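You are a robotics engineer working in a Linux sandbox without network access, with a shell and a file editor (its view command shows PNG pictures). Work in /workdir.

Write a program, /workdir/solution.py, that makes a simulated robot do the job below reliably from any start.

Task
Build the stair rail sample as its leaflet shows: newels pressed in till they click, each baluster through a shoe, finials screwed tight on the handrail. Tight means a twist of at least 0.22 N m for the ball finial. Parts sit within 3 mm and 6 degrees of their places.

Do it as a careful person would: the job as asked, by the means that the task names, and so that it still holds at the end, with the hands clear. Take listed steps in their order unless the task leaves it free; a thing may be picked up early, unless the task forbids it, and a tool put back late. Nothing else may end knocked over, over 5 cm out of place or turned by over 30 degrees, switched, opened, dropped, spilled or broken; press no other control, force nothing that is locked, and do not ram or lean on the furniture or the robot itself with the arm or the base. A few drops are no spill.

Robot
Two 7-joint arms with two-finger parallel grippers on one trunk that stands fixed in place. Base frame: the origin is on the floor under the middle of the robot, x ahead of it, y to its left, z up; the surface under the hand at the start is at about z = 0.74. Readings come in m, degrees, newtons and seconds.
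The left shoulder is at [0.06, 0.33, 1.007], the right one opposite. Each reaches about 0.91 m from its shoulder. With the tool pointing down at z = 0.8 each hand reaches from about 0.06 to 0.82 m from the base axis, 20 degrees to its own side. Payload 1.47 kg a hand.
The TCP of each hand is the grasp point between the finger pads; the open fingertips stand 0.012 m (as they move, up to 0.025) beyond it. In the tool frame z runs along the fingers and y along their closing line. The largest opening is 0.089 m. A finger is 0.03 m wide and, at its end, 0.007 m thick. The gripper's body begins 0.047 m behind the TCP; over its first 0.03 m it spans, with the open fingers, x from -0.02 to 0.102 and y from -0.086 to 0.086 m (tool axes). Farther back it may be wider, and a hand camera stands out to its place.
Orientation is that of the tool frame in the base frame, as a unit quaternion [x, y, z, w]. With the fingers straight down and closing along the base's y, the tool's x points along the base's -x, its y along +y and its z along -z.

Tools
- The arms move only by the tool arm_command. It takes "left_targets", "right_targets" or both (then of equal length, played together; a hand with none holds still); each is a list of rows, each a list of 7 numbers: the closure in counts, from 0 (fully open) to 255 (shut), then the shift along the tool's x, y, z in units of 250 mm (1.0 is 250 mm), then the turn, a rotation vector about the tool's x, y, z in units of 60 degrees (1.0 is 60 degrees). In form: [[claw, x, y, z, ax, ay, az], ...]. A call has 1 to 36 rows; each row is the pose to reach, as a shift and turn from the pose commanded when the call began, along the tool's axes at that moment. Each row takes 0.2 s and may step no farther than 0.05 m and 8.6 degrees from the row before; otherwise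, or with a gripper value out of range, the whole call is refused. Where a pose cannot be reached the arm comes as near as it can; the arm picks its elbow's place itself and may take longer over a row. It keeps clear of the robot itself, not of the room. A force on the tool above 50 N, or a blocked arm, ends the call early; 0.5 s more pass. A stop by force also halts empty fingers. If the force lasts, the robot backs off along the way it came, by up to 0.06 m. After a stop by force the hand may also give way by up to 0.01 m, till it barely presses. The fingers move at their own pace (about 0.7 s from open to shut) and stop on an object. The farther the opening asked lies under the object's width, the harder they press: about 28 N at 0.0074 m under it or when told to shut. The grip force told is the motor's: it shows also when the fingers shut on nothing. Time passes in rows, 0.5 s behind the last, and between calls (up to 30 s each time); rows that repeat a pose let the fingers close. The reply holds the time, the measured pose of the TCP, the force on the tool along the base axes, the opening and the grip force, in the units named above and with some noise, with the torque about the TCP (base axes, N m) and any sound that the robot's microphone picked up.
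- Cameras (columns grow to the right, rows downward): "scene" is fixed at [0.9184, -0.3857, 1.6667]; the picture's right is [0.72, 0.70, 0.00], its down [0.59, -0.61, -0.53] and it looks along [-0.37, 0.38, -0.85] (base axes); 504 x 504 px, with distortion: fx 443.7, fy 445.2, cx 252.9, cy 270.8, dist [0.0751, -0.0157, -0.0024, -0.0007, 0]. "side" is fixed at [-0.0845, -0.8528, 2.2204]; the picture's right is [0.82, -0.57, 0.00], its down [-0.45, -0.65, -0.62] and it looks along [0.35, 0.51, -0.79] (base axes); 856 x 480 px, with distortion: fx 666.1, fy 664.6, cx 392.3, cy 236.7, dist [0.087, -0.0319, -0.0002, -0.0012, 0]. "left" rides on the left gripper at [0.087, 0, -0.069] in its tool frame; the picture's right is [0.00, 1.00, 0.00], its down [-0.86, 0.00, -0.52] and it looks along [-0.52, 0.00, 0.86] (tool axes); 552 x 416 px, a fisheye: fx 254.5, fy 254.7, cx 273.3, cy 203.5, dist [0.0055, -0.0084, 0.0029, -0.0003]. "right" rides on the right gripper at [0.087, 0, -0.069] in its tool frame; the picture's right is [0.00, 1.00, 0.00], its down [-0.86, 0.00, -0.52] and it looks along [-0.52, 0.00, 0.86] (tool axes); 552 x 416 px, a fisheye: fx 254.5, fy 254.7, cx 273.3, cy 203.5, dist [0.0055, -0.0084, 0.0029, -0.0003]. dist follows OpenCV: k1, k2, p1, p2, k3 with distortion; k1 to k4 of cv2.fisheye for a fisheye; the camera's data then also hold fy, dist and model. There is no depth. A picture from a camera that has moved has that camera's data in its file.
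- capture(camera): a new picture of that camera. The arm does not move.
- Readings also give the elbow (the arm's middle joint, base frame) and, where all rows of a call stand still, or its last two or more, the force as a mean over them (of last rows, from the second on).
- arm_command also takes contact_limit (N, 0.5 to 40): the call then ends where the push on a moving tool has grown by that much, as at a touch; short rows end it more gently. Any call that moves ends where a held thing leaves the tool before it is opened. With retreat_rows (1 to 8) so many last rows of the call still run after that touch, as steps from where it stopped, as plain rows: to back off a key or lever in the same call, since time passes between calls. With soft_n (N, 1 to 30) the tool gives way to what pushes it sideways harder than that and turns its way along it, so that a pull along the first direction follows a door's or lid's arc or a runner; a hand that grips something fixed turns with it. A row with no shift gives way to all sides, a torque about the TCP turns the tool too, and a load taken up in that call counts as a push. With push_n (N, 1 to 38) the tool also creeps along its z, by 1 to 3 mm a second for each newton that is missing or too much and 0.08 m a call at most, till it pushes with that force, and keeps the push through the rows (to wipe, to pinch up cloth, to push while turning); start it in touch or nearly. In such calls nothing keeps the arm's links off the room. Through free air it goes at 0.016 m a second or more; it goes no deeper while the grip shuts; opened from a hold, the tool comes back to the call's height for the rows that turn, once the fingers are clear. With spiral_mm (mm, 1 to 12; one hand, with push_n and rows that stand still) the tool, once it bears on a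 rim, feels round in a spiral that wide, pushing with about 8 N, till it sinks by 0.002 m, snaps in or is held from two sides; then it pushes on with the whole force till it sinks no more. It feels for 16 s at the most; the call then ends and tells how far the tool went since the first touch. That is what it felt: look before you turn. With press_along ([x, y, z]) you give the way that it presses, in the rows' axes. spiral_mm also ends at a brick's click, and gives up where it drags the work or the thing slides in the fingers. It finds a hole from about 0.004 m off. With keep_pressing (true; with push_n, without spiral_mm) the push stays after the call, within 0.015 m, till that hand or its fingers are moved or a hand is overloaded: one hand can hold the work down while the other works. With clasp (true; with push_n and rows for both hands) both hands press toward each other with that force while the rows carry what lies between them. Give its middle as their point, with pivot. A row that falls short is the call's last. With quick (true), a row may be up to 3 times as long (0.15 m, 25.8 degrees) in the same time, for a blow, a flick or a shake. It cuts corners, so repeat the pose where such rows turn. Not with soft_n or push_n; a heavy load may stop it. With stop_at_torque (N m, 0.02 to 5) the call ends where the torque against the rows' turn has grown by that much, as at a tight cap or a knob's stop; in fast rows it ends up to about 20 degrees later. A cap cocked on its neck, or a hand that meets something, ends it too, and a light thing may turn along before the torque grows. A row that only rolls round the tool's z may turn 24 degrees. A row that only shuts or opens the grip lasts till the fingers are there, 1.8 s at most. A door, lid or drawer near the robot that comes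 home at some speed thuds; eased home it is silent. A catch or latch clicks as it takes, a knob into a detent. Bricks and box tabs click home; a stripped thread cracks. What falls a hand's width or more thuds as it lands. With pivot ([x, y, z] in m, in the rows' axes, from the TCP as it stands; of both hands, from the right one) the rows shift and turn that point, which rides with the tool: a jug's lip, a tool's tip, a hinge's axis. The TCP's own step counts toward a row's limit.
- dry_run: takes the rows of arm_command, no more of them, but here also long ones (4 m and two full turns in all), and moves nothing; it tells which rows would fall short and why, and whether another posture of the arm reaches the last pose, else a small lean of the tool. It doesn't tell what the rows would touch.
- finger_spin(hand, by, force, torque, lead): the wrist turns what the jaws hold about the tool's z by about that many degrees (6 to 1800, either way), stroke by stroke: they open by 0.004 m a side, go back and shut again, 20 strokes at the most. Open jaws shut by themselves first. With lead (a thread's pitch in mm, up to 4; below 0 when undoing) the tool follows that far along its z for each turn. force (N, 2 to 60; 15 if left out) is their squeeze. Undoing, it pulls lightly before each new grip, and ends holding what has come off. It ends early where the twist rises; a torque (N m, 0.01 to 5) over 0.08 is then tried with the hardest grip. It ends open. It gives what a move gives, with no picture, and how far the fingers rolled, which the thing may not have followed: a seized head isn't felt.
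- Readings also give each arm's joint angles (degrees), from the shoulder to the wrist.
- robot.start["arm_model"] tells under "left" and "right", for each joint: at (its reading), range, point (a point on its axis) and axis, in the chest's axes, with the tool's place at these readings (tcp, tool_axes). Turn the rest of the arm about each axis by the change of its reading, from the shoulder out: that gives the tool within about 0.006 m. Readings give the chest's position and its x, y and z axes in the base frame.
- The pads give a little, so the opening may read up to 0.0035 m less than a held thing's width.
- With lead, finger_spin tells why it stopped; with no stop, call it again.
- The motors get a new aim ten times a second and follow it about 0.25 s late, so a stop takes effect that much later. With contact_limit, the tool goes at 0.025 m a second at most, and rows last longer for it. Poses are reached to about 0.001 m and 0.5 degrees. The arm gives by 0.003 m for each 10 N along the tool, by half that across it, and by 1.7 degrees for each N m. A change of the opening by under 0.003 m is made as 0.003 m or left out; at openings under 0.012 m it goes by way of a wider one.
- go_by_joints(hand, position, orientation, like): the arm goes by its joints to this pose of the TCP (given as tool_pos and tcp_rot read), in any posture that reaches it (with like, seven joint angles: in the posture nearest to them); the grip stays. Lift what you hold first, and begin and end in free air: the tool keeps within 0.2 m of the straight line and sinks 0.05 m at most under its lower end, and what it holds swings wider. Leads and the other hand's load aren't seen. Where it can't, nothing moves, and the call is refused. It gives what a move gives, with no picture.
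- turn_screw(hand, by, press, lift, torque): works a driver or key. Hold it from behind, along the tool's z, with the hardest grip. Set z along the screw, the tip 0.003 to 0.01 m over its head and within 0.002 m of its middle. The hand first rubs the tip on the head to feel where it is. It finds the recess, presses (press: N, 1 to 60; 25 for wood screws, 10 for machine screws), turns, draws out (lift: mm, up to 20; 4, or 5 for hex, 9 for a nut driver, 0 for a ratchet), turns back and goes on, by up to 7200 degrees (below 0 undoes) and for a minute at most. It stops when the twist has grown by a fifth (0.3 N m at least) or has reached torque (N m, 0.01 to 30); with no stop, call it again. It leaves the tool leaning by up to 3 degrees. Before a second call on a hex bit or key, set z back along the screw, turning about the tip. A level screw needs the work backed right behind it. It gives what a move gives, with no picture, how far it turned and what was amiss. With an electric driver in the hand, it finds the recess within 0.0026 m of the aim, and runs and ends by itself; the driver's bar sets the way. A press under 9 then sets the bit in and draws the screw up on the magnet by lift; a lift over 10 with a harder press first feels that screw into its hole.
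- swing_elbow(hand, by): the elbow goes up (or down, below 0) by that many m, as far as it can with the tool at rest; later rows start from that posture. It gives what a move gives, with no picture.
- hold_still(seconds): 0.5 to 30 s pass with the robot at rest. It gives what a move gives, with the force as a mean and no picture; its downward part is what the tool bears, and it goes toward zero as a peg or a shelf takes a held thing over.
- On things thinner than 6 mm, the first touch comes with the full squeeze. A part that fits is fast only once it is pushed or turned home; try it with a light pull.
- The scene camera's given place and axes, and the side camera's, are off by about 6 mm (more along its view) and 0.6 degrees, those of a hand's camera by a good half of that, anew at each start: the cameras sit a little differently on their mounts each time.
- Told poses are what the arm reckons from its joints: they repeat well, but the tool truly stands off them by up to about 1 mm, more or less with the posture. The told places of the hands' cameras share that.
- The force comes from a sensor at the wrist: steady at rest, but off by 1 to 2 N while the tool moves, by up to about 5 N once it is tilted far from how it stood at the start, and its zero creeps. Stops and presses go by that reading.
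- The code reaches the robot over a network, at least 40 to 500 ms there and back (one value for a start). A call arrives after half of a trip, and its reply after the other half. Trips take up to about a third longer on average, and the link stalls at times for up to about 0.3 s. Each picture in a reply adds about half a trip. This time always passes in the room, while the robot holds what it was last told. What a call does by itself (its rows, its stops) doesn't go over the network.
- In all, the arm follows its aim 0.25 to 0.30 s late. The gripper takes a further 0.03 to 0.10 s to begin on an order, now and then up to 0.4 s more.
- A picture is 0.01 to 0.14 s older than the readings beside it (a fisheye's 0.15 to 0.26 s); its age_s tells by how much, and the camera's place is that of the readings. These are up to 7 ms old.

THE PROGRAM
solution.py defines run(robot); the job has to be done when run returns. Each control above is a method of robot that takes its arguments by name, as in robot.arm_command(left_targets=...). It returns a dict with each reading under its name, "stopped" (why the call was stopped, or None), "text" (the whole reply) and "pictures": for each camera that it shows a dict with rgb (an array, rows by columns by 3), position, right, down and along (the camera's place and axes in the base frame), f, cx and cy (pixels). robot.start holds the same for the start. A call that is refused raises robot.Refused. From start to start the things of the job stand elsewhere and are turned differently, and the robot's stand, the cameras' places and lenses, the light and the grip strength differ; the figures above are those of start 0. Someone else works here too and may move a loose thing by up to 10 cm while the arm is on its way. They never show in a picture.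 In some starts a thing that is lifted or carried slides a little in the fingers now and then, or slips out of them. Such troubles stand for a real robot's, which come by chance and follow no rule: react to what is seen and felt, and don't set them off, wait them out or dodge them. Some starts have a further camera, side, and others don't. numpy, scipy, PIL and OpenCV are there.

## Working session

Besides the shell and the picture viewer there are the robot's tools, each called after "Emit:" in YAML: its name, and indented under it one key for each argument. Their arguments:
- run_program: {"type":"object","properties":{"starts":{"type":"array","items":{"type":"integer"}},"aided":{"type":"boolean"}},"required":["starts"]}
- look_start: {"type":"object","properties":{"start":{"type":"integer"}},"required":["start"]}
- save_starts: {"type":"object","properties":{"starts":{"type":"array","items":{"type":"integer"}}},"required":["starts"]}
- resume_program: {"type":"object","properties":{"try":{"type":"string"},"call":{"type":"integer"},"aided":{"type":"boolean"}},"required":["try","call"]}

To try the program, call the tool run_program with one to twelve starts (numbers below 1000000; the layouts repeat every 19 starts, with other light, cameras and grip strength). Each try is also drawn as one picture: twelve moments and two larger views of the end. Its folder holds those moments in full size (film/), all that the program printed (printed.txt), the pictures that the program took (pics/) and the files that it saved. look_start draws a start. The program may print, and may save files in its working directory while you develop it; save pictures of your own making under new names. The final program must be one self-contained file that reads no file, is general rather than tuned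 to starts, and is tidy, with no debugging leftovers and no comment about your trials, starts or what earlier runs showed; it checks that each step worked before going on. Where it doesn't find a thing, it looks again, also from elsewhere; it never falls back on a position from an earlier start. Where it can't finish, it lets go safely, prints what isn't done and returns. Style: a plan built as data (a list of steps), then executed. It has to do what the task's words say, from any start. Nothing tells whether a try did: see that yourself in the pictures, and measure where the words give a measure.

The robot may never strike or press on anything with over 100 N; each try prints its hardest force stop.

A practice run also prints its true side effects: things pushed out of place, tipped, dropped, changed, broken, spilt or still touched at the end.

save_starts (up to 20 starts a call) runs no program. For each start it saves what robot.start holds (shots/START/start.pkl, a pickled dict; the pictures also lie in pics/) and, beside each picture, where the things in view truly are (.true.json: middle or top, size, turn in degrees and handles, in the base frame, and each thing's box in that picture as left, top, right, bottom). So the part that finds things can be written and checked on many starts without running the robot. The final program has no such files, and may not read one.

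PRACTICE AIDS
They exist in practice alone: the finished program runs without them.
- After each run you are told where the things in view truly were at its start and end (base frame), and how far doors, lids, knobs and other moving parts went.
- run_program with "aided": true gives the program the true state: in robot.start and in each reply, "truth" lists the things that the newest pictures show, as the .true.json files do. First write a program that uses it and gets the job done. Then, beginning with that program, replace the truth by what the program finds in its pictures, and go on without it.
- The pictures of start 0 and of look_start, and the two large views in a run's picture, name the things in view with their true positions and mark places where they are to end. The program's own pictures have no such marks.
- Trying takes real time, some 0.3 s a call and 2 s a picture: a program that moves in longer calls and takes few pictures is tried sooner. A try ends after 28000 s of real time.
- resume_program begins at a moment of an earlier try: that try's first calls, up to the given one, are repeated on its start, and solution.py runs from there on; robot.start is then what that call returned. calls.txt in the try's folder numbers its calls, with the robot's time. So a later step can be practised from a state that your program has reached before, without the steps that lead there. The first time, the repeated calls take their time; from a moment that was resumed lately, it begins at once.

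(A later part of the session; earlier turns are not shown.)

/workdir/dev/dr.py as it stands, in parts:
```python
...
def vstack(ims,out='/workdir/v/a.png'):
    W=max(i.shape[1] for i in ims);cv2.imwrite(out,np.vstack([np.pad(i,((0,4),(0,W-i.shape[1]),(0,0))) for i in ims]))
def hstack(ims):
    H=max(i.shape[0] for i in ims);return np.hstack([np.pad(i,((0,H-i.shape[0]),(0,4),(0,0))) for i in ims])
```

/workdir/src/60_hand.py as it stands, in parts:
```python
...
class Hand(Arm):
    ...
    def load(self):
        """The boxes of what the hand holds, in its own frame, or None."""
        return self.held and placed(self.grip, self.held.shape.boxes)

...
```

View /workdir/v/e105.png

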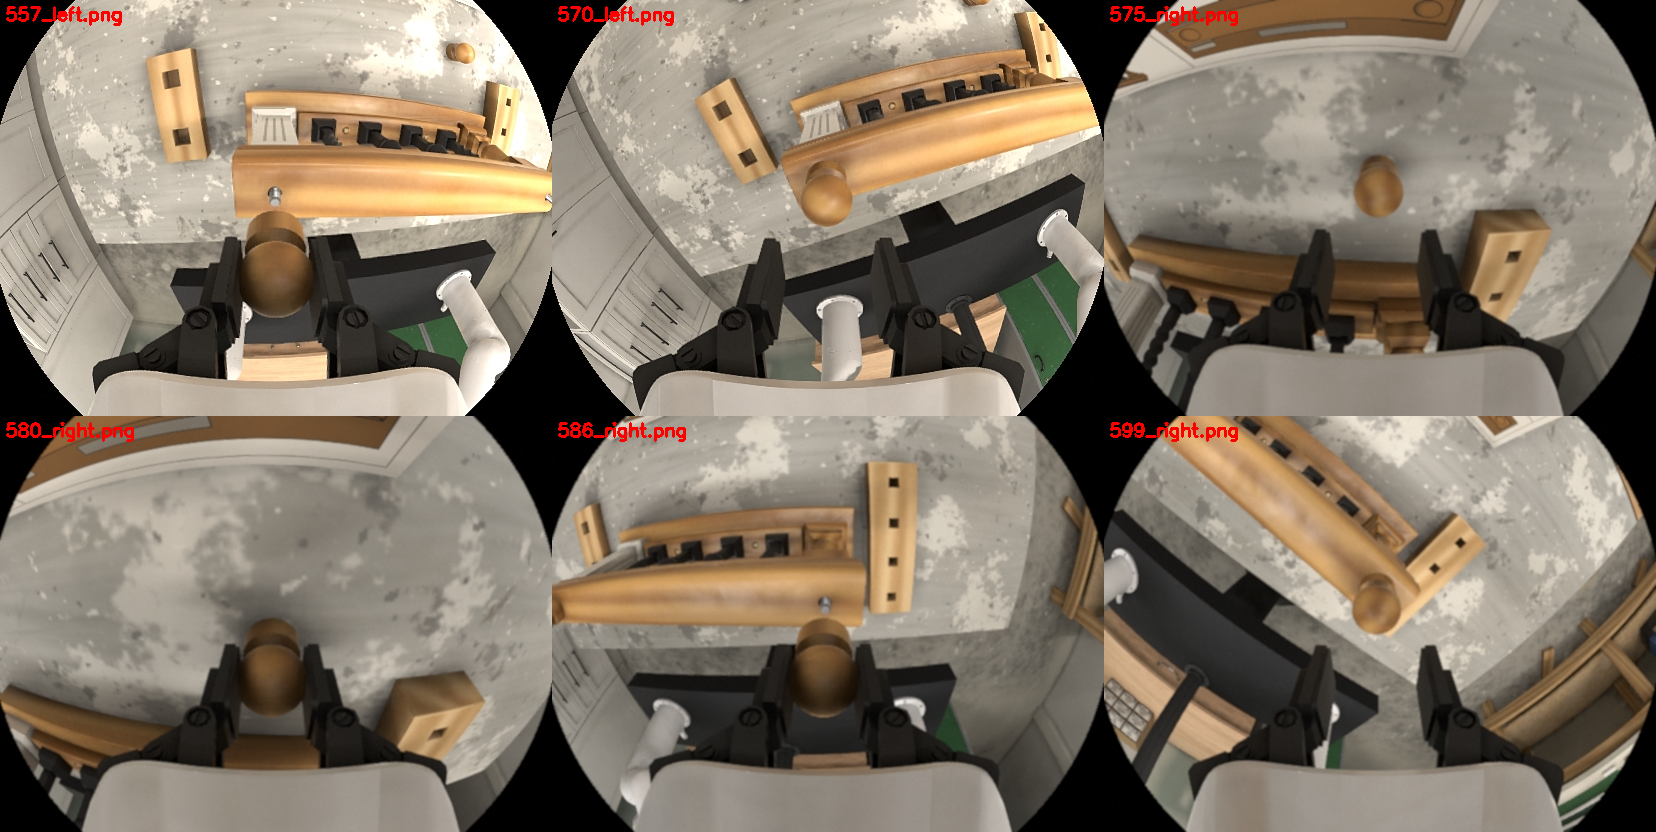

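View /workdir/runs/022_start105/film.png

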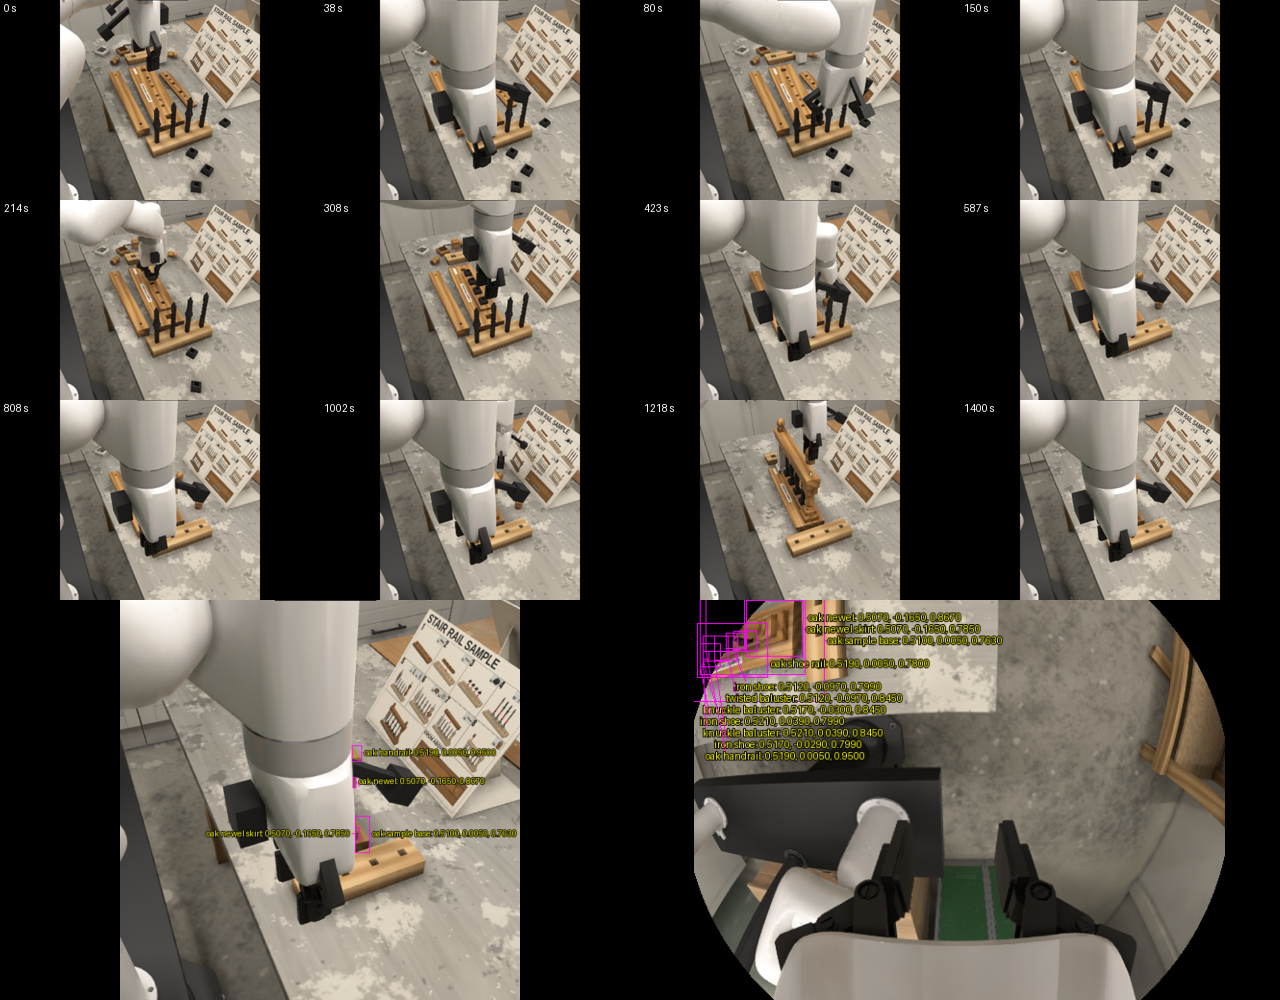

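Emit:
run_program:
  starts: [110,111,112,113,114,115,116,117,118,119,120,121]

```text
start 110: the program ran to its end; ended at 1500 s after 688 calls; force stops 0; side effects: none; picture: runs/023_start110/film.png
truly, at the start (base frame, m): oak sample base middle [0.465, -0.003, 0.763], turned -93.0 degrees; oak shoe rail middle [0.605, -0.052, 0.748], turned -89.0 degrees; iron shoe middle [0.295, -0.396, 0.751], turned -7.0 degrees; twisted baluster middle [0.425, -0.294, 0.843], turned -94.0 degrees; iron shoe middle [0.397, -0.406, 0.751], turned -74.0 degrees; knuckle baluster middle [0.365, -0.29, 0.843], turned -94.0 degrees; iron shoe middle [0.52, -0.387, 0.751], turned -171.0 degrees; knuckle baluster middle [0.485, -0.298, 0.843], turned -94.0 degrees; iron shoe middle [0.731, -0.349, 0.751], turned 86.0 degrees; twisted baluster middle [0.545, -0.302, 0.843], turned -94.0 degrees; white newel skirt middle [0.736, 0.296, 0.753], turned -126.0 degrees; oak newel skirt middle [0.727, 0.412, 0.753], turned 145.0 degrees; oak handrail middle [0.321, -0.023, 0.76], turned -93.0 degrees; white newel middle [0.343, 0.45, 0.761], turned -174.0 degrees; oak newel middle [0.527, 0.339, 0.856], turned -110.0 degrees; ball finial middle [0.369, 0.34, 0.757], turned 87.0 degrees
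truly, at the end (base frame, m): oak sample base middle [0.464, -0.003, 0.763], turned -93.0 degrees; oak shoe rail middle [0.473, -0.004, 0.78], turned -93.0 degrees; iron shoe middle [0.466, -0.106, 0.799], turned -3.0 degrees; twisted baluster middle [0.467, -0.105, 0.845], turned -93.0 degrees; iron shoe middle [0.471, -0.038, 0.799], turned -94.0 degrees; knuckle baluster middle [0.471, -0.038, 0.845], turned -93.0 degrees; iron shoe middle [0.474, 0.031, 0.799], turned -93.0 degrees; knuckle baluster middle [0.475, 0.03, 0.845], turned -93.0 degrees; iron shoe middle [0.478, 0.098, 0.799], turned 177.0 degrees; twisted baluster middle [0.478, 0.098, 0.845], turned -93.0 degrees; white newel skirt middle [0.482, 0.166, 0.785], turned 177.0 degrees; oak newel skirt middle [0.464, -0.174, 0.785], turned 87.0 degrees; oak handrail middle [0.473, -0.004, 0.95], turned -93.0 degrees; white newel middle [0.482, 0.166, 0.867], turned 87.0 degrees; oak newel middle [0.464, -0.174, 0.867], turned 87.0 degrees; ball finial middle [0.464, -0.174, 0.996], turned -99.0 degrees
Trouble at build in handrail at 0 mm: the handrail slipped out of the fingers
Trouble at build in handrail at 0 mm: the handrail is not where it was
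The stair rail sample is built.

start 111: the program ran to its end; ended at 1258 s after 507 calls; force stops 0; side effects: none; picture: runs/023_start111/film.png
truly, at the start (base frame, m): oak sample base middle [0.528, -0.033, 0.763], turned -88.0 degrees; oak shoe rail middle [0.662, -0.03, 0.748], turned -86.0 degrees; iron shoe middle [0.772, -0.427, 0.751], turned 162.0 degrees; twisted baluster middle [0.542, -0.323, 0.843], turned -96.0 degrees; iron shoe middle [0.696, -0.478, 0.751], turned -96.0 degrees; knuckle baluster middle [0.482, -0.318, 0.843], turned -96.0 degrees; iron shoe middle [0.389, -0.282, 0.751], turned 12.0 degrees; knuckle baluster middle [0.601, -0.329, 0.843], turned -96.0 degrees; iron shoe middle [0.623, -0.412, 0.751], turned -29.0 degrees; twisted baluster middle [0.661, -0.335, 0.843], turned -96.0 degrees; white newel skirt middle [0.794, 0.233, 0.753], turned -70.0 degrees; oak newel skirt middle [0.435, 0.406, 0.753], turned 164.0 degrees; oak handrail middle [0.399, -0.036, 0.76], turned 91.0 degrees; white newel middle [0.449, 0.321, 0.761], turned -125.0 degrees; oak newel middle [0.643, 0.486, 0.761], turned 154.0 degrees; ball finial middle [0.325, 0.095, 0.757], turned -15.0 degrees
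truly, at the end (base frame, m): oak sample base middle [0.528, -0.033, 0.763], turned -88.0 degrees; oak shoe rail middle [0.537, -0.033, 0.78], turned -88.0 degrees; iron shoe middle [0.539, -0.067, 0.799], turned -178.0 degrees; twisted baluster middle [0.54, -0.135, 0.845], turned -88.0 degrees; iron shoe middle [0.534, 0.069, 0.799], turned -88.0 degrees; knuckle baluster middle [0.539, -0.067, 0.845], turned -88.0 degrees; iron shoe middle [0.536, 0.001, 0.799], turned 2.0 degrees; knuckle baluster middle [0.536, 0.001, 0.845], turned -88.0 degrees; iron shoe middle [0.54, -0.135, 0.799], turned 92.0 degrees; twisted baluster middle [0.534, 0.069, 0.845], turned -89.0 degrees; white newel skirt middle [0.532, 0.137, 0.785], turned -89.0 degrees; oak newel skirt middle [0.542, -0.204, 0.785], turned 2.0 degrees; oak handrail middle [0.538, -0.033, 0.95], turned 92.0 degrees; white newel middle [0.533, 0.137, 0.867], turned 91.0 degrees; oak newel middle [0.542, -0.203, 0.867], turned -178.0 degrees; ball finial middle [0.542, -0.203, 0.996], turned 175.0 degrees
The stair rail sample is built.

start 112: the program ran to its end; ended at 1525 s after 664 calls; force stops 0; side effects: none; picture: runs/023_start112/film.png
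truly, at the start (base frame, m): oak sample base middle [0.476, 0.039, 0.763], turned -93.0 degrees; oak shoe rail middle [0.608, 0.045, 0.748], turned -93.0 degrees; iron shoe middle [0.577, -0.407, 0.751], turned -51.0 degrees; twisted baluster middle [0.549, -0.291, 0.843], turned -87.0 degrees; iron shoe middle [0.429, -0.457, 0.751], turned 43.0 degrees; knuckle baluster middle [0.489, -0.295, 0.843], turned -87.0 degrees; iron shoe middle [0.298, -0.303, 0.751], turned 138.0 degrees; knuckle baluster middle [0.609, -0.288, 0.843], turned -87.0 degrees; iron shoe middle [0.633, -0.172, 0.751], turned -135.0 degrees; twisted baluster middle [0.669, -0.284, 0.843], turned -87.0 degrees; white newel skirt middle [0.426, 0.473, 0.753], turned 12.0 degrees; oak newel skirt middle [0.527, 0.512, 0.753], turned -18.0 degrees; oak handrail middle [0.348, -0.05, 0.76], turned 90.0 degrees; white newel middle [0.631, 0.504, 0.761], turned -92.0 degrees; oak newel middle [0.718, 0.401, 0.761], turned 82.0 degrees; ball finial middle [0.351, 0.267, 0.757], turned 9.0 degrees
truly, at the end (base frame, m): oak sample base middle [0.475, 0.039, 0.763], turned -93.0 degrees; oak shoe rail middle [0.484, 0.039, 0.78], turned -93.0 degrees; iron shoe middle [0.489, 0.139, 0.799], turned -3.0 degrees; twisted baluster middle [0.479, -0.063, 0.845], turned -93.0 degrees; iron shoe middle [0.479, -0.063, 0.799], turned 87.0 degrees; knuckle baluster middle [0.483, 0.005, 0.845], turned -93.0 degrees; iron shoe middle [0.486, 0.072, 0.799], turned 177.0 degrees; knuckle baluster middle [0.486, 0.072, 0.845], turned -3.0 degrees; iron shoe middle [0.483, 0.005, 0.799], turned -93.0 degrees; twisted baluster middle [0.489, 0.14, 0.845], turned -3.0 degrees; white newel skirt middle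 [0.493, 0.208, 0.785], turned -93.0 degrees; oak newel skirt middle [0.476, -0.131, 0.785], turned 87.0 degrees; oak handrail middle [0.484, 0.039, 0.95], turned 87.0 degrees; white newel middle [0.493, 0.208, 0.867], turned 87.0 degrees; oak newel middle [0.476, -0.131, 0.867], turned 177.0 degrees; ball finial middle [0.476, -0.131, 0.996], turned -108.0 degrees
Trouble at build in oak skirt at 170 mm: the oak skirt slipped out of the fingers
Trouble at build in finial at -170 mm: the finial slipped out of the fingers
The stair rail sample is built.

start 113: the program ran to its end; ended at 1493 s after 575 calls; force stops 0; side effects: none; picture: runs/023_start113/film.png
truly, at the start (base frame, m): oak sample base middle [0.473, 0.07, 0.763], turned -90.0 degrees; oak shoe rail middle [0.613, 0.039, 0.748], turned -101.0 degrees; iron shoe middle [0.631, -0.375, 0.751], turned 178.0 degrees; twisted baluster middle [0.478, -0.219, 0.843], turned -102.0 degrees; iron shoe middle [0.42, -0.367, 0.751], turned 57.0 degrees; knuckle baluster middle [0.419, -0.207, 0.843], turned -102.0 degrees; iron shoe middle [0.33, -0.282, 0.751], turned -150.0 degrees; knuckle baluster middle [0.536, -0.232, 0.843], turned -102.0 degrees; iron shoe middle [0.51, -0.356, 0.751], turned -19.0 degrees; twisted baluster middle [0.595, -0.244, 0.843], turned -102.0 degrees; white newel skirt middle [0.671, 0.39, 0.753], turned 75.0 degrees; oak newel skirt middle [0.527, 0.54, 0.753], turned 178.0 degrees; oak handrail middle [0.324, 0.056, 0.76], turned 96.0 degrees; white newel middle [0.424, 0.447, 0.856], turned 65.0 degrees; oak newel middle [0.322, 0.447, 0.761], turned -73.0 degrees; ball finial middle [0.507, 0.449, 0.757], turned -125.0 degrees
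truly, at the end (base frame, m): oak sample base middle [0.472, 0.07, 0.763], turned -90.0 degrees; oak shoe rail middle [0.481, 0.07, 0.78], turned -90.0 degrees; iron shoe middle [0.481, 0.172, 0.799], turned -90.0 degrees; twisted baluster middle [0.481, -0.032, 0.845], turned -90.0 degrees; iron shoe middle [0.482, -0.032, 0.799], turned 91.0 degrees; knuckle baluster middle [0.481, 0.036, 0.845], turned -90.0 degrees; iron shoe middle [0.482, 0.104, 0.799], turned -90.0 degrees; knuckle baluster middle [0.481, 0.104, 0.845], turned -90.0 degrees; iron shoe middle [0.481, 0.036, 0.799], turned 0.0 degrees; twisted baluster middle [0.481, 0.172, 0.845], turned -90.0 degrees; white newel skirt middle [0.481, 0.24, 0.785], turned 0.0 degrees; oak newel skirt middle [0.481, -0.1, 0.785], turned 0.0 degrees; oak handrail middle [0.481, 0.071, 0.95], turned 90.0 degrees; white newel middle [0.481, 0.24, 0.867], turned 90.0 degrees; oak newel middle [0.481, -0.1, 0.867], turned 180.0 degrees; ball finial middle [0.481, 0.24, 0.996], turned -95.0 degrees
Trouble at build in shoe at 102 mm: the shoe slipped out of the fingers
The stair rail sample is built.

start 114: the program ran to its end; ended at 1514 s after 685 calls; force stops 0; side effects: none; picture: runs/023_start114/film.png
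truly, at the start (base frame, m): oak sample base middle [0.557, 0.087, 0.763], turned -88.0 degrees; oak shoe rail middle [0.709, 0.122, 0.748], turned 73.0 degrees; iron shoe middle [0.711, -0.08, 0.751], turned 158.0 degrees; twisted baluster middle [0.546, -0.231, 0.843], turned -97.0 degrees; iron shoe middle [0.584, -0.334, 0.751], turned -137.0 degrees; knuckle baluster middle [0.486, -0.224, 0.843], turned -97.0 degrees; iron shoe middle [0.826, -0.145, 0.751], turned -75.0 degrees; knuckle baluster middle [0.605, -0.239, 0.843], turned -97.0 degrees; iron shoe middle [0.398, -0.288, 0.751], turned -18.0 degrees; twisted baluster middle [0.665, -0.246, 0.843], turned -97.0 degrees; white newel skirt middle [0.439, 0.546, 0.753], turned 99.0 degrees; oak newel skirt middle [0.689, 0.452, 0.753], turned 173.0 degrees; oak handrail middle [0.448, 0.053, 0.76], turned -90.0 degrees; white newel middle [0.392, 0.376, 0.761], turned -85.0 degrees; oak newel middle [0.68, 0.578, 0.761], turned -35.0 degrees; ball finial middle [0.574, 0.568, 0.757], turned -167.0 degrees
truly, at the end (base frame, m): oak sample base middle [0.558, 0.087, 0.763], turned -88.0 degrees; oak shoe rail middle [0.567, 0.087, 0.78], turned 92.0 degrees; iron shoe middle [0.566, 0.122, 0.799], turned -178.0 degrees; twisted baluster middle [0.57, -0.015, 0.845], turned -88.0 degrees; iron shoe middle [0.568, 0.054, 0.799], turned -88.0 degrees; knuckle baluster middle [0.568, 0.054, 0.845], turned -88.0 degrees; iron shoe middle [0.57, -0.015, 0.799], turned -88.0 degrees; knuckle baluster middle [0.566, 0.122, 0.845], turned -88.0 degrees; iron shoe middle [0.563, 0.189, 0.799], turned 92.0 degrees; twisted baluster middle [0.563, 0.19, 0.845], turned -88.0 degrees; white newel skirt middle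 [0.56, 0.258, 0.785], turned -178.0 degrees; oak newel skirt middle [0.572, -0.083, 0.785], turned -178.0 degrees; oak handrail middle [0.567, 0.087, 0.95], turned -88.0 degrees; white newel middle [0.561, 0.258, 0.867], turned 92.0 degrees; oak newel middle [0.573, -0.082, 0.867], turned -178.0 degrees; ball finial middle [0.561, 0.258, 0.996], turned 87.0 degrees
Trouble at build in white newel at -170 mm: the white newel may have missed its place
The stair rail sample is built.

start 115: the program ran to its end; ended at 1381 s after 528 calls; force stops 0; side effects: none; picture: runs/023_start115/film.png
truly, at the start (base frame, m): oak sample base middle [0.551, 0.058, 0.763], turned -91.0 degrees; oak shoe rail middle [0.676, 0.086, 0.748], turned -93.0 degrees; iron shoe middle [0.579, -0.354, 0.751], turned 69.0 degrees; twisted baluster middle [0.559, -0.246, 0.843], turned -98.0 degrees; iron shoe middle [0.758, -0.123, 0.751], turned 114.0 degrees; knuckle baluster middle [0.5, -0.238, 0.843], turned -98.0 degrees; iron shoe middle [0.407, -0.26, 0.751], turned -151.0 degrees; knuckle baluster middle [0.619, -0.254, 0.843], turned -98.0 degrees; iron shoe middle [0.764, -0.354, 0.751], turned 42.0 degrees; twisted baluster middle [0.678, -0.263, 0.843], turned -98.0 degrees; white newel skirt middle [0.594, 0.587, 0.753], turned -115.0 degrees; oak newel skirt middle [0.738, 0.505, 0.753], turned -15.0 degrees; oak handrail middle [0.445, 0.08, 0.76], turned -90.0 degrees; white newel middle [0.386, 0.328, 0.761], turned 83.0 degrees; oak newel middle [0.669, 0.27, 0.856], turned 134.0 degrees; ball finial middle [0.619, 0.464, 0.757], turned -61.0 degrees
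truly, at the end (base frame, m): oak sample base middle [0.551, 0.058, 0.763], turned -91.0 degrees; oak shoe rail middle [0.56, 0.058, 0.78], turned -91.0 degrees; iron shoe middle [0.561, 0.092, 0.799], turned 89.0 degrees; twisted baluster middle [0.558, -0.044, 0.845], turned -91.0 degrees; iron shoe middle [0.558, -0.045, 0.799], turned 89.0 degrees; knuckle baluster middle [0.559, 0.024, 0.845], turned -91.0 degrees; iron shoe middle [0.563, 0.16, 0.799], turned -91.0 degrees; knuckle baluster middle [0.561, 0.092, 0.845], turned -91.0 degrees; iron shoe middle [0.56, 0.024, 0.799], turned 89.0 degrees; twisted baluster middle [0.562, 0.159, 0.845], turned -91.0 degrees; white newel skirt middle [0.563, 0.228, 0.785], turned 179.0 degrees; oak newel skirt middle [0.556, -0.112, 0.785], turned -1.0 degrees; oak handrail middle [0.559, 0.057, 0.95], turned -91.0 degrees; white newel middle [0.563, 0.228, 0.867], turned 179.0 degrees; oak newel middle [0.556, -0.112, 0.867], turned 179.0 degrees; ball finial middle [0.563, 0.228, 0.996], turned -19.0 degrees
The stair rail sample is built.

start 116: the program ran to its end; ended at 1360 s after 571 calls; force stops 0; side effects: none; picture: runs/023_start116/film.png
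truly, at the start (base frame, m): oak sample base middle [0.564, -0.032, 0.763], turned -87.0 degrees; oak shoe rail middle [0.704, -0.126, 0.748], turned 94.0 degrees; iron shoe middle [0.57, -0.488, 0.751], turned 150.0 degrees; twisted baluster middle [0.501, -0.349, 0.843], turned -73.0 degrees; iron shoe middle [0.683, -0.484, 0.751], turned 176.0 degrees; knuckle baluster middle [0.444, -0.367, 0.843], turned -73.0 degrees; iron shoe middle [0.868, -0.358, 0.751], turned -161.0 degrees; knuckle baluster middle [0.559, -0.332, 0.843], turned -73.0 degrees; iron shoe middle [0.475, -0.458, 0.751], turned -141.0 degrees; twisted baluster middle [0.616, -0.315, 0.843], turned -73.0 degrees; white newel skirt middle [0.788, 0.393, 0.753], turned -44.0 degrees; oak newel skirt middle [0.631, 0.457, 0.753], turned -161.0 degrees; oak handrail middle [0.442, -0.014, 0.76], turned -88.0 degrees; white newel middle [0.709, 0.164, 0.856], turned -93.0 degrees; oak newel middle [0.607, 0.34, 0.856], turned -111.0 degrees; ball finial middle [0.44, 0.298, 0.757], turned 26.0 degrees
truly, at the end (base frame, m): oak sample base middle [0.563, -0.033, 0.763], turned -87.0 degrees; oak shoe rail middle [0.572, -0.033, 0.78], turned 92.0 degrees; iron shoe middle [0.571, 0.001, 0.799], turned -178.0 degrees; twisted baluster middle [0.577, -0.135, 0.845], turned -87.0 degrees; iron shoe middle [0.568, 0.068, 0.799], turned -178.0 degrees; knuckle baluster middle [0.574, -0.067, 0.845], turned -88.0 degrees; iron shoe middle [0.577, -0.135, 0.799], turned -87.0 degrees; knuckle baluster middle [0.571, 0.001, 0.845], turned -88.0 degrees; iron shoe middle [0.574, -0.066, 0.799], turned -88.0 degrees; twisted baluster middle [0.568, 0.069, 0.845], turned 2.0 degrees; white newel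 skirt middle [0.565, 0.137, 0.785], turned -88.0 degrees; oak newel skirt middle [0.58, -0.203, 0.785], turned 92.0 degrees; oak handrail middle [0.573, -0.032, 0.95], turned -87.0 degrees; white newel middle [0.564, 0.137, 0.867], turned -87.0 degrees; oak newel middle [0.58, -0.202, 0.867], turned -177.0 degrees; ball finial middle [0.58, -0.202, 0.996], turned -102.0 degrees
Trouble at build in shoe at -34 mm: the shoe is not where it was
The stair rail sample is built.

start 117: the program ran to its end; ended at 1860 s after 912 calls; force stops 0; side effects: none; picture: runs/023_start117/film.png
truly, at the start (base frame, m): oak sample base middle [0.503, 0.081, 0.763], turned -91.0 degrees; oak shoe rail middle [0.625, 0.079, 0.748], turned -91.0 degrees; iron shoe middle [0.649, -0.107, 0.751], turned -137.0 degrees; twisted baluster middle [0.502, -0.209, 0.843], turned -87.0 degrees; iron shoe middle [0.806, -0.262, 0.751], turned 2.0 degrees; knuckle baluster middle [0.442, -0.212, 0.843], turned -87.0 degrees; iron shoe middle [0.475, -0.305, 0.751], turned -123.0 degrees; knuckle baluster middle [0.562, -0.206, 0.843], turned -87.0 degrees; iron shoe middle [0.716, -0.266, 0.751], turned -25.0 degrees; twisted baluster middle [0.621, -0.203, 0.843], turned -87.0 degrees; white newel skirt middle [0.5, 0.49, 0.753], turned -61.0 degrees; oak newel skirt middle [0.704, 0.544, 0.753], turned 46.0 degrees; oak handrail middle [0.392, 0.07, 0.76], turned -92.0 degrees; white newel middle [0.419, 0.345, 0.856], turned -119.0 degrees; oak newel middle [0.706, 0.352, 0.761], turned 57.0 degrees; ball finial middle [0.411, 0.453, 0.757], turned 63.0 degrees
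truly, at the end (base frame, m): oak sample base middle [0.503, 0.081, 0.763], turned -91.0 degrees; oak shoe rail middle [0.511, 0.081, 0.78], turned -91.0 degrees; iron shoe middle [0.513, 0.183, 0.799], turned -90.0 degrees; twisted baluster middle [0.51, -0.021, 0.845], turned -90.0 degrees; iron shoe middle [0.51, -0.021, 0.799], turned 0.0 degrees; knuckle baluster middle [0.511, 0.047, 0.845], turned -91.0 degrees; iron shoe middle [0.511, 0.047, 0.799], turned -90.0 degrees; knuckle baluster middle [0.512, 0.115, 0.845], turned -91.0 degrees; iron shoe middle [0.512, 0.115, 0.799], turned -1.0 degrees; twisted baluster middle [0.513, 0.183, 0.845], turned -91.0 degrees; white newel skirt middle [0.5, 0.49, 0.753], turned -61.0 degrees; oak newel skirt middle [0.704, 0.544, 0.753], turned 46.0 degrees; oak handrail middle [0.392, 0.07, 0.76], turned -92.0 degrees; white newel middle [0.486, 0.323, 0.779], turned -92.0 degrees; oak newel middle [0.708, 0.351, 0.761], turned 58.0 degrees; ball finial middle [0.672, -0.074, 0.766], turned 142.0 degrees
Trouble at build in shoe rail at 0 mm: the shoe rail slipped out of the fingers
Trouble at build in shoe at -102 mm: the shoe slipped out of the fingers
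Trouble at build in shoe at 34 mm: the shoe slipped out of the fingers
Trouble at build in white newel at -170 mm: the white newel does not go in
Trouble at build in white newel at -170 mm: no white newel is to be seen
Trouble at build in white newel at -170 mm: no white newel is to be seen
Trouble at build in white newel at -170 mm: no white newel is to be seen
Trouble at build in white newel at -170 mm: no white newel is to be seen
Trouble at build in white newel at -170 mm: no white newel is to be seen
Not done: build in white newel at -170 mm; press white newel at -170 mm; build in oak newel at 170 mm; press oak newel at 170 mm; build in white skirt at -170 mm; build in oak skirt at 170 mm; build in handrail at 0 mm; build in finial at -170 mm; build in finial at 170 mm

start 118: the program ran to its end; ended at 1296 s after 584 calls; force stops 0; side effects: none; picture: runs/023_start118/film.png
truly, at the start (base frame, m): oak sample base middle [0.518, -0.021, 0.763], turned -91.0 degrees; oak shoe rail middle [0.66, 0.0, 0.748], turned -100.0 degrees; iron shoe middle [0.681, -0.179, 0.751], turned -23.0 degrees; twisted baluster middle [0.521, -0.31, 0.843], turned -95.0 degrees; iron shoe middle [0.377, -0.26, 0.751], turned -39.0 degrees; knuckle baluster middle [0.461, -0.305, 0.843], turned -95.0 degrees; iron shoe middle [0.458, -0.397, 0.751], turned 159.0 degrees; knuckle baluster middle [0.581, -0.315, 0.843], turned -95.0 degrees; iron shoe middle [0.736, -0.319, 0.751], turned -98.0 degrees; twisted baluster middle [0.641, -0.319, 0.843], turned -95.0 degrees; white newel skirt middle [0.388, 0.268, 0.753], turned 56.0 degrees; oak newel skirt middle [0.477, 0.438, 0.753], turned 100.0 degrees; oak handrail middle [0.405, -0.021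, 0.76], turned -88.0 degrees; white newel middle [0.563, 0.372, 0.856], turned 174.0 degrees; oak newel middle [0.705, 0.291, 0.761], turned -97.0 degrees; ball finial middle [0.64, 0.349, 0.757], turned -147.0 degrees
truly, at the end (base frame, m): oak sample base middle [0.519, -0.021, 0.763], turned -91.0 degrees; oak shoe rail middle [0.528, -0.021, 0.78], turned -92.0 degrees; iron shoe middle [0.531, 0.08, 0.799], turned -1.0 degrees; twisted baluster middle [0.525, -0.123, 0.845], turned -92.0 degrees; iron shoe middle [0.527, -0.055, 0.799], turned -1.0 degrees; knuckle baluster middle [0.527, -0.055, 0.845], turned -91.0 degrees; iron shoe middle [0.525, -0.123, 0.799], turned 178.0 degrees; knuckle baluster middle [0.529, 0.013, 0.845], turned -91.0 degrees; iron shoe middle [0.529, 0.013, 0.799], turned -91.0 degrees; twisted baluster middle [0.53, 0.081, 0.845], turned -91.0 degrees; white newel skirt middle [0.532, 0.148, 0.785], turned -2.0 degrees; oak newel skirt middle [0.523, -0.191, 0.785], turned -91.0 degrees; oak handrail middle [0.528, -0.021, 0.95], turned -91.0 degrees; white newel middle [0.532, 0.149, 0.867], turned 178.0 degrees; oak newel middle [0.523, -0.191, 0.867], turned 179.0 degrees; ball finial middle [0.532, 0.149, 0.996], turned 85.0 degrees
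Trouble at build in shoe at 102 mm: the shoe is not where it was
The stair rail sample is built.

start 119: the program ran to its end; ended at 1182 s after 512 calls; force stops 0; side effects: none; picture: runs/023_start119/film.png
truly, at the start (base frame, m): oak sample base middle [0.464, -0.095, 0.763], turned -87.0 degrees; oak shoe rail middle [0.578, -0.168, 0.748], turned -93.0 degrees; iron shoe middle [0.374, -0.475, 0.751], turned 91.0 degrees; twisted baluster middle [0.445, -0.372, 0.843], turned -85.0 degrees; iron shoe middle [0.516, -0.454, 0.751], turned 146.0 degrees; knuckle baluster middle [0.385, -0.378, 0.843], turned -85.0 degrees; iron shoe middle [0.47, -0.525, 0.751], turned 6.0 degrees; knuckle baluster middle [0.504, -0.367, 0.843], turned -85.0 degrees; iron shoe middle [0.594, -0.456, 0.751], turned 175.0 degrees; twisted baluster middle [0.564, -0.361, 0.843], turned -85.0 degrees; white newel skirt middle [0.701, 0.21, 0.753], turned -18.0 degrees; oak newel skirt middle [0.658, 0.385, 0.753], turned -53.0 degrees; oak handrail middle [0.334, -0.09, 0.76], turned 93.0 degrees; white newel middle [0.603, 0.113, 0.761], turned -105.0 degrees; oak newel middle [0.513, 0.334, 0.761], turned 142.0 degrees; ball finial middle [0.386, 0.345, 0.757], turned 100.0 degrees
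truly, at the end (base frame, m): oak sample base middle [0.464, -0.095, 0.763], turned -87.0 degrees; oak shoe rail middle [0.472, -0.095, 0.78], turned -87.0 degrees; iron shoe middle [0.478, -0.197, 0.799], turned 93.0 degrees; twisted baluster middle [0.477, -0.197, 0.845], turned -87.0 degrees; iron shoe middle [0.474, -0.128, 0.799], turned -177.0 degrees; knuckle baluster middle [0.474, -0.129, 0.845], turned -87.0 degrees; iron shoe middle [0.471, -0.061, 0.799], turned 3.0 degrees; knuckle baluster middle [0.471, -0.061, 0.845], turned -87.0 degrees; iron shoe middle [0.468, 0.006, 0.799], turned -177.0 degrees; twisted baluster middle [0.468, 0.007, 0.845], turned -87.0 degrees; white newel skirt middle [0.465, 0.075, 0.785], turned -87.0 degrees; oak newel skirt middle [0.481, -0.265, 0.785], turned -87.0 degrees; oak handrail middle [0.473, -0.095, 0.95], turned 93.0 degrees; white newel middle [0.465, 0.075, 0.867], turned 93.0 degrees; oak newel middle [0.481, -0.265, 0.867], turned -177.0 degrees; ball finial middle [0.481, -0.265, 0.996], turned -12.0 degrees
The stair rail sample is built.

start 120: the program ran to its end; ended at 1177 s after 509 calls; force stops 0; side effects: none; picture: runs/023_start120/film.png
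truly, at the start (base frame, m): oak sample base middle [0.448, 0.057, 0.763], turned -93.0 degrees; oak shoe rail middle [0.606, 0.083, 0.748], turned -101.0 degrees; iron shoe middle [0.617, -0.095, 0.751], turned -28.0 degrees; twisted baluster middle [0.544, -0.241, 0.843], turned -84.0 degrees; iron shoe middle [0.343, -0.204, 0.751], turned 178.0 degrees; knuckle baluster middle [0.484, -0.247, 0.843], turned -84.0 degrees; iron shoe middle [0.591, -0.325, 0.751], turned -62.0 degrees; knuckle baluster middle [0.603, -0.235, 0.843], turned -84.0 degrees; iron shoe middle [0.576, -0.39, 0.751], turned -56.0 degrees; twisted baluster middle [0.663, -0.23, 0.843], turned -84.0 degrees; white newel skirt middle [0.39, 0.548, 0.753], turned 99.0 degrees; oak newel skirt middle [0.525, 0.61, 0.753], turned 100.0 degrees; oak handrail middle [0.317, 0.239, 0.76], turned -95.0 degrees; white newel middle [0.652, 0.456, 0.856], turned 38.0 degrees; oak newel middle [0.676, 0.353, 0.761], turned 27.0 degrees; ball finial middle [0.317, 0.532, 0.757], turned -91.0 degrees
truly, at the end (base frame, m): oak sample base middle [0.447, 0.056, 0.763], turned -93.0 degrees; oak shoe rail middle [0.455, 0.056, 0.78], turned -93.0 degrees; iron shoe middle [0.461, 0.157, 0.799], turned -3.0 degrees; twisted baluster middle [0.449, -0.046, 0.845], turned -94.0 degrees; iron shoe middle [0.453, 0.022, 0.799], turned 177.0 degrees; knuckle baluster middle [0.454, 0.022, 0.845], turned -93.0 degrees; iron shoe middle [0.449, -0.047, 0.799], turned -4.0 degrees; knuckle baluster middle [0.457, 0.09, 0.845], turned -3.0 degrees; iron shoe middle [0.457, 0.09, 0.799], turned -3.0 degrees; twisted baluster middle [0.462, 0.157, 0.845], turned -3.0 degrees; white newel skirt middle [0.466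, 0.225, 0.785], turned -4.0 degrees; oak newel skirt middle [0.446, -0.113, 0.785], turned 86.0 degrees; oak handrail middle [0.456, 0.056, 0.95], turned -93.0 degrees; white newel middle [0.466, 0.226, 0.867], turned -94.0 degrees; oak newel middle [0.445, -0.114, 0.867], turned 177.0 degrees; ball finial middle [0.445, -0.114, 0.996], turned 81.0 degrees
The stair rail sample is built.

start 121: the program ran to its end; ended at 1281 s after 507 calls; force stops 0; side effects: none; picture: runs/023_start121/film.png
truly, at the start (base frame, m): oak sample base middle [0.516, -0.02, 0.763], turned -90.0 degrees; oak shoe rail middle [0.673, -0.026, 0.748], turned -107.0 degrees; iron shoe middle [0.386, -0.443, 0.751], turned 35.0 degrees; twisted baluster middle [0.416, -0.318, 0.843], turned -79.0 degrees; iron shoe middle [0.728, -0.329, 0.751], turned -162.0 degrees; knuckle baluster middle [0.357, -0.33, 0.843], turned -79.0 degrees; iron shoe middle [0.638, -0.396, 0.751], turned -115.0 degrees; knuckle baluster middle [0.475, -0.307, 0.843], turned -79.0 degrees; iron shoe middle [0.679, -0.454, 0.751], turned 160.0 degrees; twisted baluster middle [0.533, -0.295, 0.843], turned -79.0 degrees; white newel skirt middle [0.483, 0.462, 0.753], turned -148.0 degrees; oak newel skirt middle [0.4, 0.31, 0.753], turned -99.0 degrees; oak handrail middle [0.33, 0.009, 0.76], turned -90.0 degrees; white newel middle [0.604, 0.375, 0.856], turned 170.0 degrees; oak newel middle [0.694, 0.259, 0.761], turned -92.0 degrees; ball finial middle [0.631, 0.166, 0.757], turned 61.0 degrees
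truly, at the end (base frame, m): oak sample base middle [0.516, -0.02, 0.763], turned -90.0 degrees; oak shoe rail middle [0.525, -0.021, 0.78], turned -90.0 degrees; iron shoe middle [0.525, -0.123, 0.799], turned 90.0 degrees; twisted baluster middle [0.525, -0.123, 0.845], turned -90.0 degrees; iron shoe middle [0.525, -0.055, 0.799], turned 179.0 degrees; knuckle baluster middle [0.525, -0.054, 0.845], turned -91.0 degrees; iron shoe middle [0.525, 0.014, 0.799], turned -90.0 degrees; knuckle baluster middle [0.524, 0.014, 0.845], turned -90.0 degrees; iron shoe middle [0.525, 0.081, 0.799], turned 180.0 degrees; twisted baluster middle [0.525, 0.081, 0.845], turned 0.0 degrees; white newel skirt middle [0.524, 0.15, 0.785], turned -90.0 degrees; oak newel skirt middle [0.525, -0.191, 0.785], turned 1.0 degrees; oak handrail middle [0.525, -0.021, 0.95], turned -90.0 degrees; white newel middle [0.525, 0.15, 0.867], turned 90.0 degrees; oak newel middle [0.525, -0.19, 0.867], turned -180.0 degrees; ball finial middle [0.525, -0.19, 0.996], turned 86.0 degrees
The stair rail sample is built.
```

```bash
cd /workdir; python3 - <<'E'
import re
L=[l.split() for l in open('runs/023_start117/calls.txt')]
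# runs of calls, compact
out=[];prev=None
for l in L:
    if not l[0].isdigit(): continue
    if prev and prev[2]==l[3]: prev[3]+=1
    else: prev=[l[0],l[1],l[3],1];out.append(prev)
print(' '.join(f"{a}@{float(b):.0f}:{c[:3]}{'x%d'%n if n>1 else ''}" for a,b,c,n in out if 400<int(a)<640 and c!='hold_still'))
E
ls runs/023_start117/pics/*.png | sed 's#.*/##' | tr '\n' ' '
```

```text
401@867:go_ 403@869:cap 404@870:armx3 408@878:cap 409@881:arm 410@883:go_ 412@885:cap 413@887:arm 415@889:cap 416@891:armx6 423@909:cap 424@913:go_ 426@915:cap 427@916:armx3 431@924:cap 432@926:arm 433@929:go_ 435@930:cap 436@932:arm 438@934:cap 439@936:armx6 446@956:cap 447@958:go_x2 449@962:arm 450@965:go_x2 453@969:cap 454@971:armx3 458@979:cap 459@982:arm 460@984:go_x2 463@988:cap 464@990:arm 466@992:cap 467@994:armx6 474@1013:cap 475@1018:go_x2 478@1022:cap 479@1023:armx3 483@1031:cap 484@1034:arm 485@1036:go_ 487@1038:cap 488@1040:arm 490@1042:cap 491@1044:armx6 498@1063:cap 499@1067:go_x2 502@1072:cap 503@1074:arm 504@1076:go_x2 507@1079:cap 508@1080:armx3 512@1089:cap 513@1090:arm 514@1092:go_x2 517@1096:cap 518@1097:armx153
000_left.png 000_right.png 000_scene.png 000_side.png 005_left.png 009_left.png 013_left.png 017_left.png 021_left.png 024_left.png 028_left.png 036_right.png 041_right.png 045_right.png 049_right.png 053_right.png 057_right.png 060_right.png 064_right.png 070_left.png 077_left.png 084_left.png 088_left.png 091_left.png 095_left.png 098_left.png 102_left.png 105_left.png 109_left.png 114_right.png 117_right.png 120_right.png 124_right.png 127_right.png 131_right.png 134_right.png 137_right.png 143_left.png 149_left.png 154_left.png 161_left.png 168_right.png 173_right.png 182_left.png 185_left.png 189_left.png 192_left.png 195_left.png 198_left.png 202_left.png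 205_left.png 210_right.png 214_right.png 217_right.png 220_right.png 223_right.png 227_right.png 230_right.png 236_right.png 241_right.png 246_right.png 253_right.png 256_right.png 262_right.png 267_right.png 273_right.png 279_right.png 284_right.png 290_left.png 294_left.png 297_left.png 300_left.png 303_left.png 306_left.png 309_left.png 315_right.png 318_right.png 321_right.png 324_right.png 327_right.png 331_right.png 334_right.png 337_right.png 345_left.png 350_left.png 355_left.png 362_left.png 367_right.png 372_right.png 377_right.png 384_right.png 390_left.png 395_left.png 401_left.png 410_left.png 415_left.png 420_left.png 429_left.png 434_left.png 440_left.png 451_right.png 456_right.png 460_right.png 463_right.png 472_right.png 475_right.png 480_right.png 484_right.png 487_right.png 495_right.png 503_left.png 508_left.png 513_left.png 516_left.png 525_left.png 529_right.png 534_right.png 538_right.png 541_right.png 550_right.png 554_left.png 559_left.png 564_left.png 569_left.png 730_left.png 738_left.png 741_left.png 744_left.png 748_left.png 751_left.png 754_left.png 757_left.png 762_right.png 765_right.png 768_right.png 771_right.png 774_right.png 777_right.png 780_right.png 785_left.png 788_left.png 791_left.png 794_left.png 797_left.png 800_left.png 803_left.png 806_left.png 810_right.png 813_right.png 816_right.png 819_right.png 822_right.png 825_right.png 829_right.png 833_left.png 836_left.png 839_left.png 842_left.png 845_left.png 848_left.png 851_left.png 855_right.png 858_right.png 861_right.png 864_right.png 868_right.png 871_right.png 874_right.png 878_left.png 881_left.png 884_left.png 887_left.png 890_left.png 893_left.png 896_left.png 900_right.png 903_right.png 906_right.png 910_right.png 913_right.png 916_right.png 919_right.png 922_right.png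 926_left.png 929_left.png 932_left.png 935_left.png 938_left.png 941_left.png 944_left.png 947_left.png 951_right.png 955_right.png 958_right.png 961_right.png 964_right.png 967_right.png 970_right.png 973_right.png 
```

View /workdir/runs/023_start117/film.png

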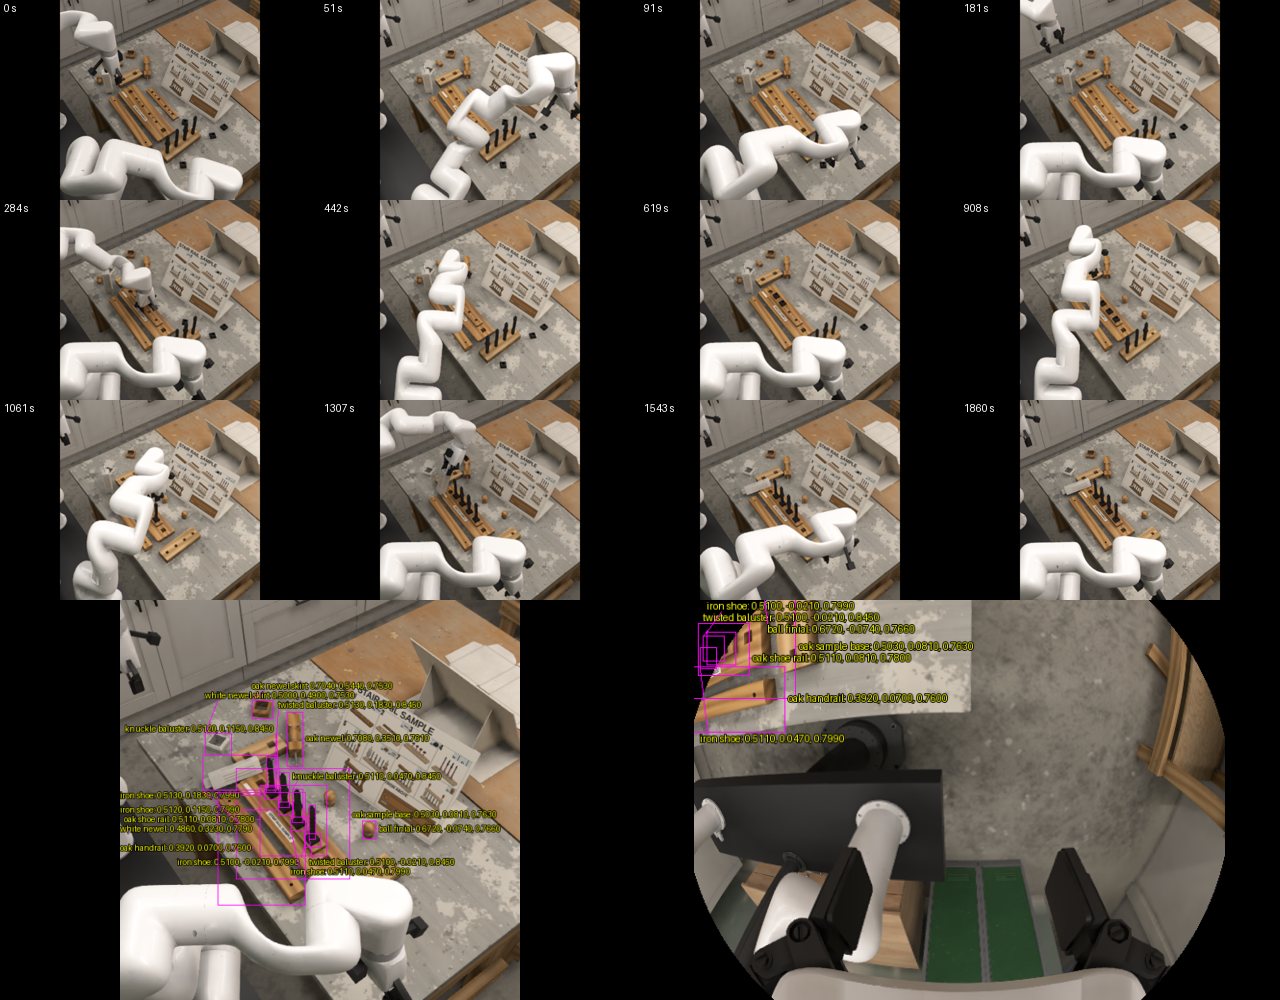

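```bash
cd /workdir; export OMP_NUM_THREADS=1; python3 - <<'E'
import cv2,glob,numpy as np,json
ims=[]
for n in (554,559,564,569,730,738,741,744,748):
    f=f'runs/023_start117/pics/{n}_left.png';ims.append(cv2.putText(cv2.imread(f),str(n),(5,20),0,0.6,(0,0,255),2));print(n,json.load(open(f[:-3]+'json'))['position'])
cv2.imwrite('v/e117.png',np.vstack([np.hstack(ims[i:i+3]) for i in (0,3,6)]))
E
sed -n 516,545p runs/023_start117/calls.txt | tr '\n' ';'; echo;  sed -n 660,690p runs/023_start117/calls.txt | tr '\n' ';'; cat runs/023_start117/pics/569_left.json
```

```text
554 [0.6504, 0.2494, 0.8616]
559 [0.5597, 0.2676, 0.9748]
564 [0.524, 0.2886, 0.9179]
569 [0.6352, 0.2517, 0.9714]
730 [0.5239, 0.2874, 0.9421]
738 [0.699, 0.2163, 1.1094]
741 [0.4631, 0.1843, 1.1095]
744 [0.6668, 0.0756, 1.1084]
748 [0.6972, 0.4609, 1.1096]
516 1095.0 s hold_still;517 1095.5 s capture;518 1096.9 s arm_command;519 1098.5 s arm_command;520 1099.9 s arm_command;521 1102.3 s arm_command;522 1103.6 s arm_command;523 1105.4 s arm_command;524 1106.8 s arm_command;525 1108.7 s arm_command;526 1110.1 s arm_command;527 1112.1 s arm_command;528 1113.5 s arm_command;529 1115.5 s arm_command;530 1116.9 s arm_command;531 1118.9 s arm_command;532 1120.3 s arm_command;533 1122.2 s arm_command;534 1123.7 s arm_command;535 1125.6 s arm_command;536 1127.0 s arm_command;537 1128.8 s arm_command;538 1130.2 s arm_command;539 1132.1 s arm_command;540 1133.4 s arm_command;541 1135.3 s arm_command;542 1136.6 s arm_command;543 1138.4 s arm_command;544 1139.8 s arm_command;545 1141.6 s arm_command;
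660 1327.7 s arm_command;661 1329.6 s arm_command;662 1331.0 s arm_command;663 1332.8 s arm_command;664 1334.1 s arm_command;665 1335.9 s arm_command;666 1337.4 s arm_command;667 1339.3 s arm_command;668 1340.7 s arm_command;669 1342.7 s arm_command;670 1343.9 s arm_command;671 1345.8 s go_by_joints;672 1347.2 s go_by_joints;673 1348.7 s hold_still;674 1349.1 s capture;675 1350.5 s arm_command;676 1353.2 s arm_command;677 1354.6 s arm_command;678 1357.2 s arm_command;679 1359.6 s go_by_joints;680 1361.0 s arm_command;681 1362.5 s hold_still;682 1363.0 s capture;683 1365.6 s go_by_joints;684 1367.1 s hold_still;685 1367.5 s capture;686 1371.2 s go_by_joints;687 1372.6 s hold_still;688 1373.0 s capture;689 1376.0 s go_by_joints;690 1377.5 s hold_still;{"position": [0.6352, 0.2517, 0.9714], "right": [-0.0037, -0.9997, -0.0257], "down": [-0.4131, -0.0218, 0.9104], "along": [-0.9107, 0.014, -0.4129], "f": 254.5, "cx": 273.3, "cy": 203.5, "fy": 254.7, "dist": [0.0055, -0.0084, 0.0029, -0.0003], "model": "fisheye", "age_s": 0.197}
```

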